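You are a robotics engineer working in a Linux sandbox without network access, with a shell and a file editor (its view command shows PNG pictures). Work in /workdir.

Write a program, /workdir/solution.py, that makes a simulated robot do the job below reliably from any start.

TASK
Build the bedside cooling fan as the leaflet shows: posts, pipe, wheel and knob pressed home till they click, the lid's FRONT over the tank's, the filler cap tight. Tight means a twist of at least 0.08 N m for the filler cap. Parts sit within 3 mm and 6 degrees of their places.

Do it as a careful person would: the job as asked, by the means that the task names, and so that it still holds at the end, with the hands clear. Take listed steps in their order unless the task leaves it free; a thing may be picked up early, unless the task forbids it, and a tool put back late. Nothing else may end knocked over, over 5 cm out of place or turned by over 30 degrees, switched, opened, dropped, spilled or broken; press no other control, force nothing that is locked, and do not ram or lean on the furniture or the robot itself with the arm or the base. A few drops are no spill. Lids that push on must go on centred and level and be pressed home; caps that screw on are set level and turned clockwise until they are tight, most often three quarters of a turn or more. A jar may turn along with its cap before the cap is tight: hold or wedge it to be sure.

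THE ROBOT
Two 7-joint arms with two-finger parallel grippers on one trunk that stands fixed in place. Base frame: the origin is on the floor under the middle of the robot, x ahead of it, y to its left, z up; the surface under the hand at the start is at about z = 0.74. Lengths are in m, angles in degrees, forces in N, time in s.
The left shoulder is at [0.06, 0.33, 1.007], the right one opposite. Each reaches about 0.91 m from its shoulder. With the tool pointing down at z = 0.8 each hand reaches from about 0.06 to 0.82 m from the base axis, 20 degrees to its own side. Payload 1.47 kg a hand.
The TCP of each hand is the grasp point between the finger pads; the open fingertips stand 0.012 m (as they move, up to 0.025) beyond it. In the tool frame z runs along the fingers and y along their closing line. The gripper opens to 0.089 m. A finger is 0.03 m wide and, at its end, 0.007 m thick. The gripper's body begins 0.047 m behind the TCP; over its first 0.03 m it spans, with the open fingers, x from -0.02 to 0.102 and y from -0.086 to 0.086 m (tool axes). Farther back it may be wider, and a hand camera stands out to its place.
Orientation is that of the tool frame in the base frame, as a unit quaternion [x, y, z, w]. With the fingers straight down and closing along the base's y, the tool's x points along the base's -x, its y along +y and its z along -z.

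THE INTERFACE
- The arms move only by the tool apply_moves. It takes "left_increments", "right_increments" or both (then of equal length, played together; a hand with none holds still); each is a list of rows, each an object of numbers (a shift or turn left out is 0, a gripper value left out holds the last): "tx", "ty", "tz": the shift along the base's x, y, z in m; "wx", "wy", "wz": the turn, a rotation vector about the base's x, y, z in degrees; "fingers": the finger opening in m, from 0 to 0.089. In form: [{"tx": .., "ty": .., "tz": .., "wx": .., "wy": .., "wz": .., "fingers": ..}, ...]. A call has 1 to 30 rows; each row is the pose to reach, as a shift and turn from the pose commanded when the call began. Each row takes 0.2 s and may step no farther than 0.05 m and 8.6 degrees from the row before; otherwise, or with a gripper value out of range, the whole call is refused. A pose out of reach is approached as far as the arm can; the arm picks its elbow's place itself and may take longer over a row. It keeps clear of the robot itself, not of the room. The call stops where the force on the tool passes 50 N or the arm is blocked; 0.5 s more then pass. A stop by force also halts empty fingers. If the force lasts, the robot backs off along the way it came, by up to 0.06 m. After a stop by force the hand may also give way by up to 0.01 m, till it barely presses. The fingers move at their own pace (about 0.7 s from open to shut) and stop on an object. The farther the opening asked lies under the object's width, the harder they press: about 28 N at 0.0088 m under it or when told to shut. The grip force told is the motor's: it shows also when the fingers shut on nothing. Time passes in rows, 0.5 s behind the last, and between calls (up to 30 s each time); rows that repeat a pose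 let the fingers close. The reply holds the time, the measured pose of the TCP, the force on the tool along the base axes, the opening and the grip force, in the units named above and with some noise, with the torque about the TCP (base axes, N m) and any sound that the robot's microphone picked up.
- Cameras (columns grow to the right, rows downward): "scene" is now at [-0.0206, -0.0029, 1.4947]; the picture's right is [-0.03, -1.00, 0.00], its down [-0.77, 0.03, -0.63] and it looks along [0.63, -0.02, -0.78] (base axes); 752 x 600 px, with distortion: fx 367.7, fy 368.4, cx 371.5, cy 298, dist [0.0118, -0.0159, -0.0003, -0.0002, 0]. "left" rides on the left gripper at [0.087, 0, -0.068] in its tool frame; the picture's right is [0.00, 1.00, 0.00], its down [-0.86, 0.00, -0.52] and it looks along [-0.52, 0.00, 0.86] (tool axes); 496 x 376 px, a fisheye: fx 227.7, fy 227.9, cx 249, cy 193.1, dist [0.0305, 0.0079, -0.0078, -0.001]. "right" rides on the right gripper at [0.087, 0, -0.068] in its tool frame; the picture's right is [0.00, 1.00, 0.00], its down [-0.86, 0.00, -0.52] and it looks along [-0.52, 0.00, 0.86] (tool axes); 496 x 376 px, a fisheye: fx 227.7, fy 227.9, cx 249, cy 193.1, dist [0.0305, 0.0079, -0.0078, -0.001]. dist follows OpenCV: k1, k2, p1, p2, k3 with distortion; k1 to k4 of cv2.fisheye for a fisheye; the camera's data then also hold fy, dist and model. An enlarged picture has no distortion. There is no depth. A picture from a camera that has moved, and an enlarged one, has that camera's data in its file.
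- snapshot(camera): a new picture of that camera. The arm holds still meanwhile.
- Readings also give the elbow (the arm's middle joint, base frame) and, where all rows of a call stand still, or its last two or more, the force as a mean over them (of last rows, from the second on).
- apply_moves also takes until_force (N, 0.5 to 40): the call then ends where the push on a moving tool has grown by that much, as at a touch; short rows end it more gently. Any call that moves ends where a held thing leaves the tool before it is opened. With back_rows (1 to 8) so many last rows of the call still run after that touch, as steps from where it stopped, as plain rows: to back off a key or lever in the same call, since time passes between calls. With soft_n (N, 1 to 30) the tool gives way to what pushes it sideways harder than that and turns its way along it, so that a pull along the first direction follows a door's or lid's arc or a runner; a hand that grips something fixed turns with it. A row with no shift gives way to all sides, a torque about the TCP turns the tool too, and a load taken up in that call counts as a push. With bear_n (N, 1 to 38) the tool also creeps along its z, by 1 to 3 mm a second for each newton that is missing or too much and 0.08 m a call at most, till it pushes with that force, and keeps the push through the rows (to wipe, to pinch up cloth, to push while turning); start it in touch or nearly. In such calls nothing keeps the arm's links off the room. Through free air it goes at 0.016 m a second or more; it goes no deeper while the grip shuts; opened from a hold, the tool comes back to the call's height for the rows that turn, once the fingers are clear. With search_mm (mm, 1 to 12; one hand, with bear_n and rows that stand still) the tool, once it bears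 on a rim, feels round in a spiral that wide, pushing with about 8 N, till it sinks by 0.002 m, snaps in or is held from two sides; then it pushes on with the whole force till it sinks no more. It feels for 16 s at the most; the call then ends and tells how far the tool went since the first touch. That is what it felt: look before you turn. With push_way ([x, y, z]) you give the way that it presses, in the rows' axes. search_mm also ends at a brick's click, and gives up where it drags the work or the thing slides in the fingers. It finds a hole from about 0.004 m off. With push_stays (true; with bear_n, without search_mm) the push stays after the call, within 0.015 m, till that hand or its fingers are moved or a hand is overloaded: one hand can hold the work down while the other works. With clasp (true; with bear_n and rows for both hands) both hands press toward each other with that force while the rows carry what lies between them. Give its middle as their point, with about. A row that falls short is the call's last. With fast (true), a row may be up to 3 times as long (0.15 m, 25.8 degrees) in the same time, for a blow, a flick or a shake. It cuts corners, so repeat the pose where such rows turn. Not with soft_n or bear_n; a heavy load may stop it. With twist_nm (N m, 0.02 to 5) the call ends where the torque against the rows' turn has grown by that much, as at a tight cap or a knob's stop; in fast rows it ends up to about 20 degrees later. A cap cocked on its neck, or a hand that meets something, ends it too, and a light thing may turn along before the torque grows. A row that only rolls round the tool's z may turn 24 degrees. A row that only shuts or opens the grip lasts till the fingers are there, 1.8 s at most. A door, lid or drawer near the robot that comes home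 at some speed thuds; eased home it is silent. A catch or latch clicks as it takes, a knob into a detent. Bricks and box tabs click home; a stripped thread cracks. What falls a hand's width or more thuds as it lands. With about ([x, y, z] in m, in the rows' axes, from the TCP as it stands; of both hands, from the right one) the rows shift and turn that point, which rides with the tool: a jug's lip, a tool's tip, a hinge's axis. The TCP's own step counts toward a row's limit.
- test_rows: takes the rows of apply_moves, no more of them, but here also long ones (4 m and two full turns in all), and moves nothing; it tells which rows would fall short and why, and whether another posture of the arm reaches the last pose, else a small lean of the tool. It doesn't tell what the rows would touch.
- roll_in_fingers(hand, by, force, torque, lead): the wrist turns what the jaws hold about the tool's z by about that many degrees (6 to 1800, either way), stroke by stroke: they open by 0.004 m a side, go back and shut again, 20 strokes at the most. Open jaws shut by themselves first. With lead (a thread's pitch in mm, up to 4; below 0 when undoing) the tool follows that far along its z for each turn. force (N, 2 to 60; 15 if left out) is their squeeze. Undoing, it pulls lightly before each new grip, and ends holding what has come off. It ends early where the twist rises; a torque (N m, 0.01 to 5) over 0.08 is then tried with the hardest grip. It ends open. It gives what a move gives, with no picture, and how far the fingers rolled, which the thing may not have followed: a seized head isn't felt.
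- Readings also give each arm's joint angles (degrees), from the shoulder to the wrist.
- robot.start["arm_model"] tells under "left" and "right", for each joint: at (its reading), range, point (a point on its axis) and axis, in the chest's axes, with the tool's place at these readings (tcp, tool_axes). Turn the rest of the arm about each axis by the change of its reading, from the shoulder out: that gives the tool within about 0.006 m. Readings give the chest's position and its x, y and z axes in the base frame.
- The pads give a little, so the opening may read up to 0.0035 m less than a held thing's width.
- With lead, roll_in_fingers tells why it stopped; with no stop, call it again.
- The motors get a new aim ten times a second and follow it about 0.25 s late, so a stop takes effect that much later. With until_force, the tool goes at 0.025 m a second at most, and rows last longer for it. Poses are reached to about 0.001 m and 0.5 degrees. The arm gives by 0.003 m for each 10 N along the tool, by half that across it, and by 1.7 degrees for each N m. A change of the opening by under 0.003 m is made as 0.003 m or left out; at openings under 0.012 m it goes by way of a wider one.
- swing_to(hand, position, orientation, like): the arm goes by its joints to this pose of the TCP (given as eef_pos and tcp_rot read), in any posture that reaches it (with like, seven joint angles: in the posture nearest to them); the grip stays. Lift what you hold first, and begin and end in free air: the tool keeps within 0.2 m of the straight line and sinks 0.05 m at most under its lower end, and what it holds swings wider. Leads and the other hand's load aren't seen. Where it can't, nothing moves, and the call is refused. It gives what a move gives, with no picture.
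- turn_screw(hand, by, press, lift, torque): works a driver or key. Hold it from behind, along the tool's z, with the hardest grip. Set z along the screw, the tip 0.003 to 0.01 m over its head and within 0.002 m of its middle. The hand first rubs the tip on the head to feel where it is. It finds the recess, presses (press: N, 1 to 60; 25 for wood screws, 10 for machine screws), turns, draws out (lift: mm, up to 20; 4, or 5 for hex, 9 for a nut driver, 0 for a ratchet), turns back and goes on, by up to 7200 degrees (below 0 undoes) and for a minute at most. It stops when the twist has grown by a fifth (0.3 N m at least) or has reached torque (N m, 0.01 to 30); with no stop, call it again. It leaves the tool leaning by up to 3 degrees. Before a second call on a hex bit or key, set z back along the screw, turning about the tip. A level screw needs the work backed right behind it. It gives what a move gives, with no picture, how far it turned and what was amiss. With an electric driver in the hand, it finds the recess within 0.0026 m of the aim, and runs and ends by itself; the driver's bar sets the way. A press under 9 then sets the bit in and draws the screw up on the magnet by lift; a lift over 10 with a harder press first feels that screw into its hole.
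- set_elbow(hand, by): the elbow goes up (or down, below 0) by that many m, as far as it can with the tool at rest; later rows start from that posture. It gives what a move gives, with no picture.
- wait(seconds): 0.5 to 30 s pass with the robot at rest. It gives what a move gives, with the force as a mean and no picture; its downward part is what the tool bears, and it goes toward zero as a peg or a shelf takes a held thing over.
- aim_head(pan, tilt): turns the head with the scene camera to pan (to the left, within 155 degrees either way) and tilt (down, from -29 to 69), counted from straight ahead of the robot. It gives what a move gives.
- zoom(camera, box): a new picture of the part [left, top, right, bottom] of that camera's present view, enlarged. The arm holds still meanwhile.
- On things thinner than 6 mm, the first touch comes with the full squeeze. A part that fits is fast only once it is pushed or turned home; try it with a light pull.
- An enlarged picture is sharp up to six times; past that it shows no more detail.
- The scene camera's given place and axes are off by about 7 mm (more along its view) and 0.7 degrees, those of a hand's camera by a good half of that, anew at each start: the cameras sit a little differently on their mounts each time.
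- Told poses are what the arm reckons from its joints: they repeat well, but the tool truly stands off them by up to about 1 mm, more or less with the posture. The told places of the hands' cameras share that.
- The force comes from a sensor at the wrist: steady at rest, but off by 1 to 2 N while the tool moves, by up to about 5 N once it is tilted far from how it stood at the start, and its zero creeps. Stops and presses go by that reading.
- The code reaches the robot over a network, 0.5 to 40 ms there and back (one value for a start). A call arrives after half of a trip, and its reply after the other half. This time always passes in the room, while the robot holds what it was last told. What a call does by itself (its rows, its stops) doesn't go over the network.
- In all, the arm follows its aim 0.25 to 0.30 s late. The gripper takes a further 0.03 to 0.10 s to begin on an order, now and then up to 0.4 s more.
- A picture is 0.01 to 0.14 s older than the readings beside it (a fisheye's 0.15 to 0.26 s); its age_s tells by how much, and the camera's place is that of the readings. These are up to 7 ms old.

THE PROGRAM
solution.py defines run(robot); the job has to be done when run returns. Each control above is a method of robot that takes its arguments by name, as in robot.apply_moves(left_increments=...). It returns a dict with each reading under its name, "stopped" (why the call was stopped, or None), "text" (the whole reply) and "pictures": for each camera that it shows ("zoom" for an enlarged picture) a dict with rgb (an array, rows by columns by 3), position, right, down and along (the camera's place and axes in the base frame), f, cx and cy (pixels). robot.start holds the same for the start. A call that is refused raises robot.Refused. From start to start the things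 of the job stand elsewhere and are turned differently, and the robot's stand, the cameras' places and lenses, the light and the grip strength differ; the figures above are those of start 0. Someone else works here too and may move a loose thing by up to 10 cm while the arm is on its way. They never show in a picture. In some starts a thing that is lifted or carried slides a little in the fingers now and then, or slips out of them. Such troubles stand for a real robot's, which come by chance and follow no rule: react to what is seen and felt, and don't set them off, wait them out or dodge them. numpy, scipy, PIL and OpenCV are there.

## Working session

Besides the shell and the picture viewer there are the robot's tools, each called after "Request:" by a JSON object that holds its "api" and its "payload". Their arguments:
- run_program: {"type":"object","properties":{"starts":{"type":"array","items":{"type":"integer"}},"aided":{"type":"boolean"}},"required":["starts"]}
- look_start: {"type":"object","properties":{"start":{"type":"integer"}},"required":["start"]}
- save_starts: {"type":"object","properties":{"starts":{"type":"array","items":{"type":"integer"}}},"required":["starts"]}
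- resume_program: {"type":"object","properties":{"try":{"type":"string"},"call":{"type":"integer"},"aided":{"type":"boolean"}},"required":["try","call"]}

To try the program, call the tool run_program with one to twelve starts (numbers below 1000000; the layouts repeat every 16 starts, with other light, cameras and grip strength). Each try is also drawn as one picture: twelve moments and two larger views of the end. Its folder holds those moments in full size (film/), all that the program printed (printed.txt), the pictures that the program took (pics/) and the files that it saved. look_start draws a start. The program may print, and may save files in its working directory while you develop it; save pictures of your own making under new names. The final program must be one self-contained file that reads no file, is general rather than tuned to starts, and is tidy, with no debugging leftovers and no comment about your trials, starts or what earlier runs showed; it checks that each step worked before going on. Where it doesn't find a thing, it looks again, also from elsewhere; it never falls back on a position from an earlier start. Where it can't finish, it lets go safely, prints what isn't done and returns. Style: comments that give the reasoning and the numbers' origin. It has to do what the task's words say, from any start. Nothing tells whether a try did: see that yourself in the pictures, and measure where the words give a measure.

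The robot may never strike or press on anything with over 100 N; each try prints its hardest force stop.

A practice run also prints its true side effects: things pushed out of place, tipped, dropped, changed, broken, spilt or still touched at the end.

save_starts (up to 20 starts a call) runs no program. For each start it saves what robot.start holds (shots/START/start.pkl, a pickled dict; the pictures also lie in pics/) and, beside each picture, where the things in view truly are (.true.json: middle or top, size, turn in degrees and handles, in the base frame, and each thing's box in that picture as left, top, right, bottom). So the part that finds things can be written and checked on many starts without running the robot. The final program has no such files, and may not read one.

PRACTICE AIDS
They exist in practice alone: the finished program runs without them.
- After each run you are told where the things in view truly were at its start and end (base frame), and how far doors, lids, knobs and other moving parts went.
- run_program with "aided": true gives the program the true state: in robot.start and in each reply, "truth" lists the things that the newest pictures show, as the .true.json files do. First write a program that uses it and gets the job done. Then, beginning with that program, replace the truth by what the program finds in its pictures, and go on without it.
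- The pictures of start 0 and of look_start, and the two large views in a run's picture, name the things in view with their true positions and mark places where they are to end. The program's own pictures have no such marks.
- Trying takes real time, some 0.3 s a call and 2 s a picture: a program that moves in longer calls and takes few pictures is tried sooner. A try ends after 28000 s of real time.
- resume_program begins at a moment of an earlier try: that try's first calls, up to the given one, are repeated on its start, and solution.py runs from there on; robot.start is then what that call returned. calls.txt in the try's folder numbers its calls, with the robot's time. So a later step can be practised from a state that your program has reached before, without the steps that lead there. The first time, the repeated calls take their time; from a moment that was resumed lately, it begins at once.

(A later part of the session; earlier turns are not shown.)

```bash
cd /workdir && cat src/d_view.py src/e_survey.py
```

```text
# ---------------------------------------------------------------------------------------------
# Pictures, and fitting the models to them
# ---------------------------------------------------------------------------------------------

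def ramp(value, zero, one):
    return np.clip((value - zero) / (one - zero), 0, 1)


def colour_maps(rgb):
    """How well each pixel (white-balanced, paper white = 1) matches each colour, 0 to 1."""
    hue, sat, value = cv2.split(cv2.cvtColor(rgb, cv2.COLOR_RGB2HSV))

    def near(centre, full, none):
        return ramp(abs(wrap(hue - centre)), none, full)

    grey = ramp(sat, 0.34, 0.2)
    return {
        "blue": near(205, 20, 40) * ramp(sat, 0.15, 0.3),
        "navy": near(220, 12, 25) * ramp(sat, 0.4, 0.55),
        "green": near(135, 30, 50) * ramp(sat, 0.2, 0.35),
        "orange": near(24, 10, 18) * ramp(sat * value, 0.3, 0.45),
        "red": near(358, 8, 15) * ramp(sat, 0.4, 0.55),
        "straw": near(48, 14, 21) * ramp(sat, 0.3, 0.42),
        "wood": near(20, 9, 16) * ramp(sat, 0.12, 0.25),
        "grey": grey,
        "pale": grey * ramp(value, 0.3, 0.5),
        "dark": grey * ramp(value, 0.55, 0.4),
    }


def camera_pose(picture):
    pose = shift(*picture["position"])
    axes = np.array([picture["right"], picture["down"], picture["along"]]).T
    pose[:3, :3] = Rotation.from_matrix(axes).as_matrix()
    return pose


class View:
    """An enlarged (and so undistorted) picture with the pose of its camera."""
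    DIRECTIONS = 12

    def __init__(self, picture, pose, white, in_front=()):
        self.rgb, self.pose, self.white, self.in_front = picture["rgb"], pose, white, in_front
        self.f, self.centre = picture["f"], np.array([picture["cx"], picture["cy"]])
        self.size = np.array(self.rgb.shape[1::-1])
        self.store = {}

    @property
    def eye(self):
        return self.pose[:3, 3]

    def project(self, points):
        local = (points - self.eye) @ self.pose[:3, :3]
        return self.f * local[..., :2] / np.maximum(local[..., 2:], 0.01) + self.centre

    def rays(self, pixels):
        flat = (pixels - self.centre) / self.f
        return np.concatenate([flat, np.ones_like(flat[..., :1])], -1) @ self.pose[:3, :3].T

    def on_level(self, pixels, z):
        rays = self.rays(pixels)
        return self.eye + rays * (z - self.eye[2]) / np.minimum(rays[..., 2:], -0.01)

    def shows(self, pixels, border=3):
        return ((pixels >= border) & (pixels <= self.size - 1 - border)).all(-1)

    def pixels_per_mm(self, point):
        return self.f * MM / max((point - self.eye) @ self.pose[:3, 2], 0.05)

    def cached(self, key, make):
        if key not in self.store:
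            self.store[key] = make()
        return self.store[key]

    def smooth(self, sigma):
        return self.cached(("smooth", sigma), lambda: cv2.GaussianBlur(
            (self.rgb / self.white).astype(np.float32), (0, 0), sigma))

    def colour(self, name):
        return self.cached("colours", lambda: colour_maps(self.smooth(1.2)))[name]

    def edge_maps(self, slack):
        """Per direction of the normal: how clear an edge lies within slack pixels, 0 to 1."""
        def make():
            image = np.log(self.smooth(1.0) + 0.15)  # so that an edge in shade counts as well
            dx, dy = (cv2.Sobel(image, -1, i, 1 - i) / 8 for i in (1, 0))
            xx, xy, yy = ((a * b).sum(-1) for a, b in ((dx, dx), (dx, dy), (dy, dy)))
            usual = 3 * np.median(np.sqrt(xx + yy)) + 0.01
            disc = cv2.getStructuringElement(cv2.MORPH_ELLIPSE, (2 * slack + 1,) * 2)
            maps = []
            for a in np.arange(self.DIRECTIONS) * np.pi / self.DIRECTIONS:
                # The change across the edge less that along it: grain and corners cancel.
                across = (xx - yy) * float(np.cos(2 * a)) + 2 * xy * float(np.sin(2 * a))
                strength = np.sqrt(np.maximum(across, 0))
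                clear = strength / (strength + usual)
                maps.append(cv2.GaussianBlur(cv2.dilate(clear, disc), (0, 0), 0.7 * slack))
            return np.array(maps)
        return self.cached(("edges", slack), make)

    def read(self, image, pixels, layer=None):
        """The nearest pixels' values; 0 outside the picture."""
        col, row = np.moveaxis(np.clip(np.rint(pixels), 0, self.size - 1).astype(int), -1, 0)
        return (image[row, col] if layer is None else image[layer, row, col]) * self.shows(pixels)

    def median(self, points):
        """The picture's middling colour at these points."""
        pixels = self.project(points)
        col, row = pixels[self.shows(pixels)].astype(int).T
        return np.median(self.rgb[row, col], axis=0)

    def visible_edges(self, thing, others):
        """Points on the edges that nothing hides, and the edges' normals in the picture."""
        edges = [(piece.pose, piece.shape.edges_from(carry(piece.inward, self.eye)))
                 for piece in thing.pieces]
        points = np.vstack([carry(pose, rows[:, :3]) for pose, rows in edges])
        along = np.vstack([rows[:, 3:] @ pose[:3, :3].T for pose, rows in edges])
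        rays, pixels = points - self.eye, self.project(points)
        along = self.project(points + along * MM) - pixels
        seen = (self.shows(pixels) & (norm(along) > 0.15 * self.pixels_per_mm(thing.middle))
                & (first_hit([thing], self.eye, rays, -0.2 * MM) > 1)
                & (first_hit([*others, *self.in_front], self.eye, rays, 0.5 * MM) > 1))
        return points[seen], unit(along[seen])[:, ::-1] * (1, -1)

    def visible_faces(self, thing, others):
        """Points on the thing's faces by colour, and points in a band just outside its outline."""
        band = 4 * MM
        pixels = self.project(thing.corners)
        margin = band / MM * self.pixels_per_mm(thing.middle)
        low = np.clip(pixels.min(0) - margin, 0, self.size)
        high = np.clip(pixels.max(0) + margin, 0, self.size)
        # An additive sequence covers the box evenly without lining up with thin faces.
        rays = self.rays(low + (high - low) * (np.arange(500)[:, None] * [0.754878, 0.56984] % 1))
        depths = np.hstack([piece.entries(self.eye, rays) for piece in thing.pieces])
        depth, wider = depths.min(1), first_hit([thing], self.eye, rays, band)
        hidden = first_hit([*others, *self.in_front], self.eye, rays)
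        colours = np.array([solid.colour or "" for piece in thing.pieces
                            for solid in piece.shape.solids])[depths.argmin(1)]
        faces = {}
        for colour in sorted(set(colours[depth < hidden]) - {""}):
            chosen = (depth < hidden) & (colours == colour)
            faces[colour] = self.eye + rays[chosen] * depth[chosen, None]
        around = np.isinf(depth) & np.isfinite(wider) & np.isinf(hidden)
        return faces, self.eye + rays[around] * wider[around, None]

    def likeness(self, thing, others, shifts, slack):
        """Per shift of the thing: how well its edges and how well its colours match, 0 to 1."""
        points, normals = self.visible_edges(thing, others)
        faces, around = self.visible_faces(thing, others)
        if len(points) < 8 or not faces:
            return np.zeros((2, len(shifts)))
        shifts = shifts[:, None]
        layer = np.rint(heading(normals) / 180 * self.DIRECTIONS).astype(int) % self.DIRECTIONS
        slack = int(np.clip(round(slack / MM * self.pixels_per_mm(thing.middle)), 1, 4))
        edges = self.read(self.edge_maps(slack), self.project(points + shifts), layer).mean(1)
        colours = sum(self.read(self.colour(name), self.project(face + shifts)).sum(1)
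                      for name, face in faces.items()) / sum(map(len, faces.values()))
        if len(around):
            main = self.colour(max(faces, key=lambda name: len(faces[name])))
            colours = colours * (1 - 0.7 * self.read(main, self.project(around + shifts)).mean(1))
        return np.array([edges, colours])

    def nearest_edges(self, pixels, normals, reach):
        """Along each normal: the offset (pixels) of the likeliest edge, and whether there is one."""
        offsets = spread(reach + 1.5, 0.5)
        lines = pixels[:, None] + normals[:, None] * offsets[:, None]
        profile = 0
        for aside in (-2, -1, 0, 1, 2):
            at = (lines + aside * normals[:, None, ::-1] * (1, -1)).astype(np.float32)
            profile = profile + cv2.remap(self.smooth(0.8), at, None, cv2.INTER_CUBIC,
                                          borderMode=cv2.BORDER_REPLICATE) / 5
        slope = norm(profile[:, 2:] - profile[:, :-2])
        before, here, after = slope[:, :-2], slope[:, 1:-1], slope[:, 2:]
        offsets = offsets[2:-2]
        merit = np.sqrt(here) * np.exp(-(offsets / reach) ** 2) * (here >= before) * (here > after)
        best = np.arange(len(pixels)), merit.argmax(1)
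        bend = np.minimum(before[best] - 2 * here[best] + after[best], -1e-9)
        found = (merit[best] > 0) & (here[best] > 0.012)
        return np.where(found, offsets[best[1]] + (before[best] - after[best]) / bend / 4, 0), found


def search(views, thing, others, poses, shifts, slack):
    """The best of these poses of the thing under these shifts, with its likeness (0 to 1)."""
    best = (-1, None)
    for pose in poses:
        merit = np.mean([view.likeness(thing.at(pose), others, shifts, slack) for view in views],
                        axis=(0, 1))
        if merit.max() > best[0]:
            best = merit.max(), moved(pose, shifts[merit.argmax()])
    return best


def fit(views, thing, others, freedom, axes=None, reaches=(2.5, 1.5, 0.8, 0.6)):
    """Draws the model's edges onto those of the pictures.

    freedom: how far the pose may be off, as three shifts (mm) along and three turns (degrees)
    about the frame axes (by default the base's axes through the thing's middle).
    reaches: how far from the model an edge is looked for in each round, in mm.
    Returns the pose and the share of its visible edges that the pictures confirm.
    """
    axes = shift(*thing.middle) if axes is None else axes
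    rotation, pivot = axes[:3, :3], axes[:3, 3]
    scale = np.array(freedom) * ([MM] * 3 + [np.pi / 180] * 3)
    state, pose, share = np.zeros(6), thing.pose, 0.0
    for reach in reaches:
        slopes, gaps, widths, confirmed = [], [], [], []
        for view in views:
            points, normals = view.visible_edges(thing.at(pose), others)
            if len(points) < 8:
                continue
            pixels = view.project(points)
            width = max(reach * view.pixels_per_mm(thing.middle), 2)
            gap, found = view.nearest_edges(pixels, normals, width)
            motions = [*rotation.T[:, None], *np.cross(rotation.T[:, None], points - pivot)]
            slope = [((view.project(points + 1e-5 * m) - pixels) * normals).sum(1) / 1e-5
                     for m in motions]
            slopes.append(np.transpose(slope)[found] * scale)
            gaps.append(gap[found])
            widths.append(np.full(found.sum(), width / 3))
            confirmed.append(found & (abs(gap) < 0.55 * width))
        if not slopes:
            return pose, 0.0
        slope, gap, width = np.vstack(slopes), np.hstack(gaps), np.hstack(widths)
        step = np.zeros(6)
        for softness in (3, 2, 1, 1):
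            # Robust weights. Neighbouring points err alike, hence the wide 1.5 pixels each.
            weight = 1 / (1 + ((gap - slope @ step) / (softness * width)) ** 2) ** 2 / 1.5 ** 2
            step = np.linalg.solve((slope.T * weight) @ slope + np.eye(6),
                                   (slope.T * weight) @ gap - state)
        state += step
        change = state * scale
        pose = moved(thing.pose, rotation @ change[:3], np.degrees(rotation @ change[3:]), pivot)
        share = np.hstack(confirmed).mean()
    return pose, share


def locate(views, thing, others, reach, freedom, axes=None, spins=((0, 0, 0),)):
    """Finds the thing near its pose: within reach (mm along the axes), under one of the spins.

    Returns the thing as found and its likeness.
    """
    axes = shift(*thing.middle) if axes is None else axes
    rotation, pivot = axes[:3, :3], axes[:3, 3]
    step = max(max(reach) / 8, 1)
    shifts = lattice(*(spread(r, step) for r in reach)) * MM @ rotation.T
    poses = [moved(thing.pose, spin=rotation @ spin, about=pivot) for spin in spins]
    pose = search(views, thing, others, poses, shifts, 0.7 * step * MM)[1]
    pose = fit(views, thing.at(pose), others, freedom, pose @ thing.inward @ axes)[0]
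    return thing.at(pose), likeness_of(views, thing.at(pose), others)


def likeness_of(views, thing, others):
    return search(views, thing, others, [thing.pose], np.zeros((1, 3)), MM)[0]


# ---------------------------------------------------------------------------------------------
# Finding things on the table
# ---------------------------------------------------------------------------------------------

def stitch(pictures):
    """Enlarged pictures of a camera at rest differ only in scale and offset: joins them."""
    f = min(p["f"] for p in pictures)
    starts = np.array([np.array([-p["cx"], -p["cy"]]) * f / p["f"] for p in pictures])
    sizes = np.array([np.array(p["rgb"].shape[1::-1]) * f / p["f"] for p in pictures])
    low = starts.min(0)
    width, height = ((starts + sizes).max(0) - low).astype(int)
    rgb = np.zeros((height, width, 3), np.uint8)
    for picture, start in zip(pictures, starts):
        cv2.warpAffine(picture["rgb"], np.c_[np.eye(2) * f / picture["f"], start - low],
                       (width, height), rgb, borderMode=cv2.BORDER_TRANSPARENT)
    return {**pictures[0], "rgb": rgb, "f": f, "cx": -low[0], "cy": -low[1]}


class Table:
    """The table's top: the hull of the largest patch of wood in a view."""

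    def __init__(self, view):
        step = 0.005
        grid = lattice(np.arange(0.2, 1.1, step), spread(0.8, step))
        grid = grid.reshape(-1, len(spread(0.8, step)), 3) + TABLE * Z
        wood = (view.read(view.colour("wood"), view.project(grid)) > 0.5).astype(np.uint8)
        wood = cv2.morphologyEx(wood, cv2.MORPH_CLOSE, np.ones((3, 3)))
        # The legs are of the same wood, but under 0.1 m wide on the top's level.
        wood = cv2.morphologyEx(wood, cv2.MORPH_OPEN, np.ones((3, 25)))
        _, labels, stats, _ = cv2.connectedComponentsWithStats(wood)
        top = labels == 1 + stats[1:, cv2.CC_STAT_AREA].argmax()
        self.sides = ConvexHull(grid[top][:, :2]).equations.copy()
        # The board's front face shows too; it adds up to 0.03 m on the robot's side.
        self.sides[:, 2] += 0.03 * np.maximum(-self.sides[:, 0], 0)

    def margin(self, points):
        """How far inside the edge each point lies."""
        return -(points[..., :2] @ self.sides[:, :2].T + self.sides[:, 2]).max(-1)


def standing(thing):
    """The poses (over the base's origin) in which the thing can stand, a few degrees apart."""
    if thing.name == "leaflet":  # it faces the robot and leans back on its stand
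        return [upright(0, 0, yaw=yaw - 90) @ turn(-LEAFLET_LEAN * X) for yaw in spread(30, 3)]
    if thing.shape.drums[0]:
        return [upright(0, 0)]
    return [upright(0, 0, yaw=yaw) for yaw in range(0, 360, 6)]


def lying(thing):
    """The poses in which the thing lies on its side."""
    shape = thing.shape
    # The pipe rests on its thick head and its thinner socket, and so slopes by 3 degrees.
    slope, height = (3, 10 * MM) if thing.name == "pipe" else (0, shape.size[1] / 2)
    return [upright(0, 0, TABLE + height, yaw) @ turn((90 - slope) * X) @ shift(*-shape.middle)
            for yaw in range(0, 360, 8)]


def rests_of(thing):
    """The families of poses in which the thing may be found, the likeliest first."""
    if thing.name in ("pad", "panel", "grille", "post"):
        return [lying(thing)]
    return [standing(thing)] + ([lying(thing)] if thing.shape.drums[0] else [])


def main_colour(thing):
    """The colour of most of the thing's surface, and the middle of that part (own frame)."""
    areas, sums = {}, {}
    for piece in thing.at(np.eye(4)).pieces:
        for solid in (s for s in piece.shape.solids if s.colour):
            area = solid.half @ np.roll(solid.half, 1)
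            areas[solid.colour] = areas.get(solid.colour, 0) + area
            sums[solid.colour] = sums.get(solid.colour, 0) + area * carry(piece.pose, solid.centre)
    colour = max(areas, key=areas.get)
    return colour, sums[colour] / areas[colour]


def find(view, thing, others, rests, table):
    """Looks for the thing wherever the view shows its colour. Returns likeness and pose."""
    colour, anchor = main_colour(thing)
    size = min(norm(np.ptp(thing.at(rests[0]).corners, axis=0)), 0.2)
    step, middle = np.clip(size / 25, 2 * MM, 7 * MM), carry(rests[0], anchor)
    xs, ys = np.arange(0.25, 1.1, step), spread(0.75, step)
    spots = lattice(xs, ys, [middle[2]])
    coloured = view.read(view.colour(colour), view.project(spots)) * (table.margin(spots) > -0.03)
    some = coloured > 0
    coloured[some] *= np.isinf(first_hit(others, view.eye, spots[some] - view.eye, 2 * MM))
    coloured = cv2.GaussianBlur(coloured.reshape(len(xs), -1), (0, 0), size / step / 7)
    count, labels = cv2.connectedComponents(
        (coloured > max(0.08, 0.3 * coloured.max())).astype(np.uint8))
    patches = [coloured * (labels == label) for label in range(1, count)]
    rough = []
    for patch in sorted(patches, key=np.max, reverse=True)[:6]:
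        near = spots[patch.ravel() > 0.6 * patch.max()]
        for rest in rests:
            pose = moved(rest, (near.mean(0) - carry(rest, anchor)) * (1, 1, 0))
            rough.append(search([view], thing, others, [pose], near - near.mean(0), step / 2))
    best = (0.0, thing.pose)
    for _, pose in sorted(rough, key=lambda found: -found[0])[:8]:
        pose = fit([view], thing.at(pose), others, (5, 5, 2, 0.3, 0.3, 3), reaches=(5, 3, 2, 2))[0]
        best = max(best, (likeness_of([view], thing.at(pose), others), pose), key=lambda f: f[0])
    return best
```

```bash
cd /workdir && cat src/f_arm.py src/g_plan.py
```

```text
# ---------------------------------------------------------------------------------------------
# The arms
# ---------------------------------------------------------------------------------------------

DOWN = turn(180 * X)  # fingers down, camera on the far side: the wrist is then in mid-range
MOUNT = shift(0.087, 0, -0.068) @ turn(-31.15 * Y) @ turn(90 * Z)  # the camera in the tool frame
# From the arm model: the links, and where the wrist's centre lies behind and beside the TCP.
UPPER_ARM, FOREARM, WRIST_BEHIND, WRIST_BESIDE = 0.2977, 0.3512, 0.247, 0.076
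FULL_STRETCH = UPPER_ARM + FOREARM - 0.012
# The arm gives 0.7 mm for each newton; a light touch is this much above the sensor's noise.
GIVE, TOUCH = 0.7 * MM, 5.0


def fingertip(opening):
    """How far the tips stand beyond the TCP. The fingers swing on links 55 mm long."""
    return np.sqrt(0.055 ** 2 - (opening / 2 - 0.009) ** 2) - 0.0299


def finger_shape(opening):
    """The fingers as they hide things from their own camera."""
    half, tip = opening / 2 / MM, fingertip(opening) / MM
    return Shape([block(x, (half * s, (half + thick) * s), (tip - far, tip - near), edged=False)
                  for s in (-1, 1)
                  for x, thick, near, far in ((15, 7, 0, 40), (8, 13, 8, 50), (14, 24, 45, 75))])


def hand_balls(opening):
    """The hand as balls in the tool frame: rows of x, y, z, radius and the gap wished for."""
    half, tip = opening / 2 / MM, fingertip(opening) / MM
    side = [(x, half + 3.3, tip - back, 3.3, 6)  # pad
            for x in (-12, -6, 0, 6, 12) for back in (3.3, 11, 20, 36)]
    side += [(x, half + 9.5, tip - back, 3, 6) for x in (-5, 5) for back in (11, 19, 29, 40)]
    side += [(0, half + 10, tip - 58, 14, 12), (0, half + 36, tip - 76, 15, 15)]  # links
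    side += [(0, 28, -73, 26, 20), (0, 18, -110, 37, 20), (0, 14, -155, 41, 25)]  # body
    side += [(87, 10, -80, 19, 20), (55, 10, -95, 18, 20), (-42, 10, -98, 20, 20)]  # camera, box
    side += [(0, 0, -200, 46, 30), (0, 0, -250, 52, 30)]
    return np.vstack([side, np.array(side) * (1, -1, 1, 1, 1)]) * MM


def held_balls(held):
    """A held thing (posed in the tool frame) as a cloud of points."""
    cloud = held.shape.middle + lattice(*[spread(0.5, 0.25)] * 3) * held.shape.size
    return np.c_[carry(held.pose, cloud), np.tile((0, 20 * MM), (len(cloud), 1))]


class Arm:
    def __init__(self, robot, side):
        self.robot, self.side, self.reply = robot, side, robot.start
        self.sign = 1 if side == "left" else -1
        self.shoulder = np.array([0.06, 0.33 * self.sign, 1.007])
        self.correction = None  # of the camera's told place, once it is calibrated
        self.white = np.array([215.0, 205.0, 180.0])  # the lid's colour in a usual light
        self.parked = False
        self.held = None  # the thing in the fingers, posed in the tool frame
        self.sounds = ""

    def call(self, control, **arguments):
        self.reply = getattr(self.robot, control)(**arguments)
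        self.sounds += " ".join(str(self.reply[key]) for key in self.reply if "sound" in key)
        return self.reply

    def reading(self, name):
        return np.array(self.reply[f"{self.side}_{name}"], float)

    @property
    def pose(self):
        pose = shift(*self.reading("eef_pos"))
        pose[:3, :3] = Rotation.from_quat(self.reading("tcp_rot")).as_matrix()
        return pose

    @property
    def opening(self):
        return float(self.reading("width"))

    @property
    def force(self):
        return self.reading("contact_force")

    # What the arm can reach, and what is in its way

    def posture(self, tools):
        """For many tool poses: wrist and elbow (at its highest), and the strain (1 at a limit)."""
        across, axis = tools[:, :3, 0], tools[:, :3, 2]
        behind = tools[:, :3, 3] - WRIST_BEHIND * axis
        elbow = self.shoulder + 0.1 * Z
        for _ in range(3):
            back = elbow - behind
            beside = unit(back - (back * axis).sum(1)[:, None] * axis)
            wrist = behind + WRIST_BESIDE * beside
            stretch, out = norm(wrist - self.shoulder), unit(wrist - self.shoulder)
            along = (UPPER_ARM ** 2 - FOREARM ** 2 + stretch ** 2) / (2 * stretch)
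            rise = np.sqrt(np.maximum(UPPER_ARM ** 2 - along ** 2, 0))
            elbow = self.shoulder + along[:, None] * out + rise[:, None] * unit(Z - out[:, 2:] * out)
        # The last joint ends at 175 degrees. With the tool in line with the forearm's axis
        # (13 degrees off the line from the elbow) the wrist would have to flip.
        roll, bend = angle_between(beside, -across), angle_between(wrist - elbow, axis) + 13
        strain = np.max([(stretch - 0.57) / (FULL_STRETCH - 0.57), (0.3 - stretch) / 0.08,
                         (roll / 160) ** 2, (50 - bend) / 30, (bend - 125) / 30], axis=0)
        return wrist, elbow, strain

    def room(self, tools, balls, things):
        """Per tool pose: the least share of its wished gap that any ball of hand or arm has."""
        wrist, elbow, _ = self.posture(tools)
        links = [wrist + share * (elbow - wrist) for share in (0, 0.2, 0.45, 0.7)]
        points = np.hstack([np.einsum("nij,kj->nki", tools[:, :3, :3], balls[:, :3])
                            + tools[:, None, :3, 3], np.stack(links, 1)])
        radii, wished = np.vstack([balls[:, 3:], np.tile((0.055, 0.04), (len(links), 1))]).T
        gaps = np.minimum(gaps_to(things, points, radii, 0.04), points[..., 2] - radii - TABLE)
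        return np.minimum(gaps / wished, 1).min(1)

    def polar(self, pose):
        """Bearing, distance and height from the shoulder; lean (two angles) and twist of the tool.

        Paths that are straight in these terms go round the shoulder and never wind the wrist up.
        """
        way = pose[:3, 3] - self.shoulder
        local = turn(-heading(way) * Z) @ pose
        lean = unit(np.cross(-Z, local[:3, 2])) * angle_between(-Z, local[:3, 2])
        return np.array([heading(way), norm(way[:2]), pose[2, 3], *lean[:2],
                         yaw_of(turn(-lean) @ local)])

    def from_polar(self, bearing, distance, height, lean_x, lean_y, twist):
        return (upright(*self.shoulder[:2], height, bearing) @ shift(distance)
                @ turn((lean_x, lean_y, 0)) @ turn(twist * Z) @ DOWN)

    def route(self, goal, things, opening):
        """The lowest way up, across and down to the goal that keeps clear of the things."""
        balls = np.vstack([hand_balls(opening)] + ([held_balls(self.held)] if self.held else []))
        start, end = self.polar(self.pose), self.polar(goal)
        best = (-np.inf, None)
        for rise, pull in itertools.product(np.arange(0, 0.31, 0.03), (0, 0.04, 0.1, 0.18)):
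            price = 1.5 * rise + pull
            if 1 - price < best[0]:
                continue
            corners = np.array([start, start, end, end])
            corners[1:3, 1] = np.minimum(corners[1:3, 1], corners[:, 1].max() - pull)
            corners[1:3, 2] = corners[:, 2].max() + rise
            path = [self.pose]
            for a, b in zip(corners, corners[1:]):
                count = int(np.ceil(norm((b - a) / (3, 0.03, 0.03, 6, 6, 6.5))))
                path += [self.from_polar(*row) for row in np.linspace(a, b, count + 1)[1:]]
            tools = np.array(path)
            room, strain = self.room(tools, balls, things), self.posture(tools)[2]
            # The ends are given; a path is judged by how much tighter it gets than they are.
            merit = 1 + min(room.min() - min(room[0], room[-1]), 0) - price
            if (strain.max() <= max(1, strain[0], strain[-1]) + 0.02 and merit > best[0]
                    and room.min() > min(0.1, room[0] - 0.1)):
                best = merit, path[1:]
        if best[1] is None:
            raise Trouble(f"the {self.side} hand has no free way")
        return best[1]

    # Moving

    def play(self, rows, **options):
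        """Plays rows of shift, turn and (if there is a seventh number) opening."""
        keys = ("tx", "ty", "tz", "wx", "wy", "wz", "fingers")
        rows = [dict(zip(keys, map(float, row))) for row in rows]
        self.parked = False
        return self.call("apply_moves", **{f"{self.side}_increments": rows}, **options)["stopped"]

    def follow(self, path, opening=None, **options):
        """Goes through the poses, a row each. Returns why it was stopped, if it was."""
        for poses in np.array_split(np.array(path), -(-len(path) // 30)):
            start = self.pose
            stopped = self.play([[*(pose - start)[:3, 3], *turn_between(start, pose)]
                                 + ([] if opening is None else [opening]) for pose in poses],
                                **options)
            if stopped:
                return stopped
        return None

    def glide(self, goal, step=0.015, **options):
        """Goes straight to the goal."""
        start = self.pose
        way, spin = (goal - start)[:3, 3], turn_between(start, goal)
        count = int(max(norm(way) / step, norm(spin) / 6)) + 1
        return self.follow([moved(start, share * way, share * spin)
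                            for share in np.arange(1, count + 1) / count], **options)

    def travel(self, goal, things, opening=None):
        path = self.route(goal, things, self.opening if opening is None else opening)
        stopped = self.follow(path + [goal], opening)
        if stopped or norm((self.pose - goal)[:3, 3]) > 0.015:
            raise Trouble(f"the {self.side} hand did not arrive: {stopped or 'out of reach'}")

    def settle(self, goal, point=np.zeros(3)):
        """Goes to the goal, and corrects until that point of the tool is within 0.4 mm of its."""
        self.glide(goal)
        for _ in range(3):
            miss = carry(goal, point) - carry(self.pose, point)
            if norm(miss[:2]) < 0.4 * MM:
                break
            self.play([[*miss, 0, 0, 0]])

    def feel_to(self, goal, force=TOUCH, step=0.004):
        """Goes slowly toward the goal till it is touched. Returns how far it stays short."""
        for _ in range(4):
            start = self.pose
            stopped = self.glide(goal, step, until_force=force)
            # Noise or a passing brush stops the call too; a real obstacle stops it again at once.
            if not stopped or norm((self.pose - start)[:3, 3]) < MM:
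                break
        return norm((self.pose - goal)[:3, 3])

    def press(self, force, travel, done=lambda: False):
        """Pushes straight down, up to that force and by travel at most, and eases off again."""
        start, rest, aim = self.pose[:3, 3], self.force, np.zeros(3)
        # The arm gives about its shoulder and elbow, so a push from below also drives the tool
        # outward. Aiming back along that line, and away from what side force is left, keeps
        # the push straight.
        levers = start - np.array([self.shoulder, self.reading("elbow")])
        way = np.cross(np.cross(levers, Z), levers).sum(0)
        way /= -way[2]
        for _ in range(30):
            push = self.force - rest
            if done() or push[2] > force - 1 or start[2] - self.pose[2, 3] > travel:
                break
            step = way * np.clip((force - push[2]) * GIVE, MM, 5 * MM)
            step[:2] += 0.15 * MM * push[:2] * (norm(push[:2]) > 1)
            aim += step
            if self.play([[*(step * share), 0, 0, 0] for share in (0.5, 1)]):
                return
        sag = aim - (self.pose[:3, 3] - start)
        self.play([[*(-sag * share), 0, 0, 0] for share in (0.3, 0.7, 1)])

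    def fingers(self, opening):
        self.play([[0, 0, 0, 0, 0, 0, opening]])

    def park(self, things):
        """Out to the side: clear of the other arm, and of the scene camera's view."""
        if self.parked:
            return
        goal = self.from_polar(40 * self.sign, 0.355, 1.1, 0, 0, 0)
        if things:
            self.travel(goal, things)
        # By the joints, so that each turn of work starts from the same posture, elbow up.
        self.call("swing_to", hand=self.side, position=goal[:3, 3].tolist(),
                  orientation=Rotation.from_matrix(goal[:3, :3]).as_quat().tolist(),
                  like=[-40, -20, 0, 115, 0, 80, 0])
        self.parked = True

    # Seeing

    def look(self, points):
        """An enlarged picture from the hand's camera that takes in these points."""
        self.call("wait", seconds=0.6)  # the picture is up to 0.26 s old and the arm still settles
        lens = self.robot.start["pictures"][self.side]
        local = carry(inverse(self.pose @ MOUNT), points)
        pixels = lens["f"] * np.radians(angle_between(local, Z))[:, None] * unit(local[:, :2])
        pixels = np.clip(pixels, -170, 170)  # 43 degrees off the axis; past that it grows coarse
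        middle = (pixels.min(0) + pixels.max(0)) / 2 + (lens["cx"], lens["cy"])
        half = max(np.ptp(pixels, axis=0).max() / 2 + 8, 40)
        middle = np.clip(middle, half, np.array(lens["rgb"].shape[1::-1]) - half)
        box = np.r_[middle - half, middle + half].astype(int).tolist()
        picture = self.robot.zoom(camera=self.side, box=box)["pictures"]["zoom"]
        # The camera's axes are told more finely than the tool's.
        tool = camera_pose(picture) @ inverse(MOUNT)
        tool[:3, 3] = self.pose[:3, 3]
        correction = np.eye(4) if self.correction is None else self.correction
        return View(picture, tool @ MOUNT @ correction, self.white,
                    [Thing("fingers", finger_shape(self.opening), tool)])


# ---------------------------------------------------------------------------------------------
# The leaflet's steps, and choosing a grip
# ---------------------------------------------------------------------------------------------

@dataclass
class Handling:
    """How a kind of part is held and fitted, in mm."""
    width: float  # between the pads
    height: float  # of the grip point over the part's foot
    depth: float  # of the fingertips past the grip point
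    symmetry: int  # the part fits as well after a turn by so many degrees
    entry: float  # how far above its seat it first meets its guide
    drop: float = 0  # it may slide the last so many mm by itself, where fingers have no room
    clicks: bool = False
    offsets: tuple = (0,)  # of the grip point along the part
    aside: float = 0  # and across it
    leans: tuple = (0, 5, 10, 15, 20, 26, 33, 41, 50, 60, 75, 90, -10, -20, -33, -45, -90)


HANDLING = {
    "tank": Handling(17.5, 33, 7, 90, 0, offsets=(0, 20, -20, 33, -33), aside=75.5),
    "basket": Handling(34, 31, 5, 15, 9, drop=3),
    "pump": Handling(27, 44, 7, 15, 34, drop=3),
    "float": Handling(27.6, 13, 7, 15, 35, drop=6),
    "motor": Handling(40, 30, 6, 15, 16, drop=3),
    # The pipe is held by its tube from the side, so that the pads pass under its head.
    "pipe": Handling(12, 52, 7.5, 15, 12, clicks=True, leans=(58, 66, 75, 90, -58, -75, -90)),
    "wheel": Handling(58, 53, 10, 15, 14, clicks=True),
    "pad": Handling(14.8, 124, 14, 180, 20, offsets=(0, -15, -30)),
    "post": Handling(20, 124, 14, 90, 18, clicks=True, offsets=(0, -4, 4)),
    "panel": Handling(4.3, 111, 8, 180, 120, drop=17, offsets=(0, 15, -15, -30)),
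    "grille": Handling(4.3, 111, 8, 180, 120, offsets=(0, 15, -15, -30)),
    "lid": Handling(14, 37.5, 12, 360, 8),
    "knob": Handling(23.7, 11, 6, 15, 11, clicks=True),
    "cap": Handling(32.8, 10, 5, 15, 6),
}


@dataclass
class Step:
    """A part, the part that it goes onto, and its seat in the frame of that one."""
    name: str
    host: str
    seat: np.ndarray


def step(name, host, x, y, z, yaw=0):
    return Step(name, host, upright(x * MM, y * MM, z * MM, yaw))


SIDES = ((0, 1, 0), (1, 0, 90), (-1, 0, 90))  # back, right, left
STEPS = [
    step("basket", "tank", *RING_AT, 7),
    step("pump", "basket", 0, 0, 2),
    step("float", "tank", *ROD_AT, 27),
    step("motor", "tank", *CUP_AT, 26),
    step("pipe", "pump", 0, 0, 50),
    step("wheel", "motor", 0, 0, 39),
    *(step("pad", "tank", 57 * x, 57 * y, 20, yaw) for x, y, yaw in SIDES),
    *(step("post", "tank", SOCKET * x, SOCKET * y, 22) for x, y in CORNERS),
    *(step("panel", "tank", SOCKET * x, SOCKET * y, RIM, yaw) for x, y, yaw in SIDES),
    step("grille", "tank", 0, -SOCKET, RIM),
    step("lid", "tank", 0, 0, 152),
    step("knob", "lid", *SPINDLE_AT, 14),
    step("cap", "lid", *NECK_AT, 17),
]

# The fingers open so much wider than the part to take it, and to let it go.
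TAKING_PLAY, LEAVING_PLAY = 14 * MM, 6 * MM
STAND_BACK = 0.07  # from here the hand's camera has the whole part in view
GOOD_PLAN = 1.0  # of 2 for an upright grip with ample room and reach at both ends
OVERRUN = 20
LIFT = 0.04  # the racks hold their parts 22 mm deep


@dataclass
class Plan:
    merit: float
    arm: Arm
    grip: np.ndarray  # the tool in the part's frame
    source: np.ndarray  # the part where it is and where it goes, each turned to suit the grip
    target: np.ndarray


@cache
def grips(name):
    """The tool's poses in the part's frame, each with a price: straight and centred is best."""
    handling, poses, prices = HANDLING[name], [], []
    for yaw, offset, lean in itertools.product((0, 180) if name in ("lid", "tank") else (0,),
                                               handling.offsets, handling.leans):
        # A pad that meets the part askew leads with its (rounded) corner, so it goes less deep.
        depth = handling.depth - 12 * np.sin(np.radians(abs(wrap(lean, 90))))
        poses.append(upright(offset * MM, handling.aside * MM, handling.height * MM, yaw) @ DOWN
                     @ turn(lean * Y) @ shift(z=depth * MM - fingertip(handling.width * MM)))
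        prices.append((abs(lean) - handling.leans[0]) / 90 + abs(offset) / 120)
    return np.array(poses), np.array(prices)


def rate_end(arm, name, holds, pose, things, play, lift, drop):
    """Per grip: the best merit of holding the part at this pose, and the turned pose that has it."""
    handling = HANDLING[name]
    turned = np.array([pose @ turn(yaw * Z) for yaw in range(0, 360, handling.symmetry)])
    tools = (turned[None] @ holds[:, None]).reshape(-1, 4, 4)
    stations = (shift(z=drop) @ tools, shift(z=drop + 0.02) @ tools,
                tools @ shift(z=-STAND_BACK), shift(z=lift) @ tools)
    strain = np.max([arm.posture(station)[2] for station in stations], axis=0)
    room, reached = np.zeros(len(tools)), strain < 1
    if reached.any():
        balls = hand_balls(handling.width * MM + play)
        room[reached] = np.min([arm.room(station[reached], balls, things) for station in stations], 0)
    merit = np.where(room > 0.1, 2 * room - room ** 2 - 0.6 * np.maximum(strain, 0) ** 3
                     - 0.1 * strain, -np.inf).reshape(-1, len(turned))
    return merit.max(1), turned[merit.argmax(1)]


def plan_move(arms, thing, target, things, lift, drop):
    """The best way to bring the thing to the target in one grip, or None."""
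    poses, prices = grips(thing.name)
    plans = []
    for arm in arms:
        taking, sources = rate_end(arm, thing.name, poses, thing.pose, things, TAKING_PLAY, LIFT, 0)
        leaving, targets = rate_end(arm, thing.name, poses, target, things, LEAVING_PLAY, lift, drop)
        merit = taking + leaving - prices
        k = merit.argmax()
        if np.isfinite(merit[k]):
            plans.append(Plan(merit[k], arm, poses[k], sources[k], targets[k]))
    return max(plans, key=lambda plan: plan.merit, default=None)
```

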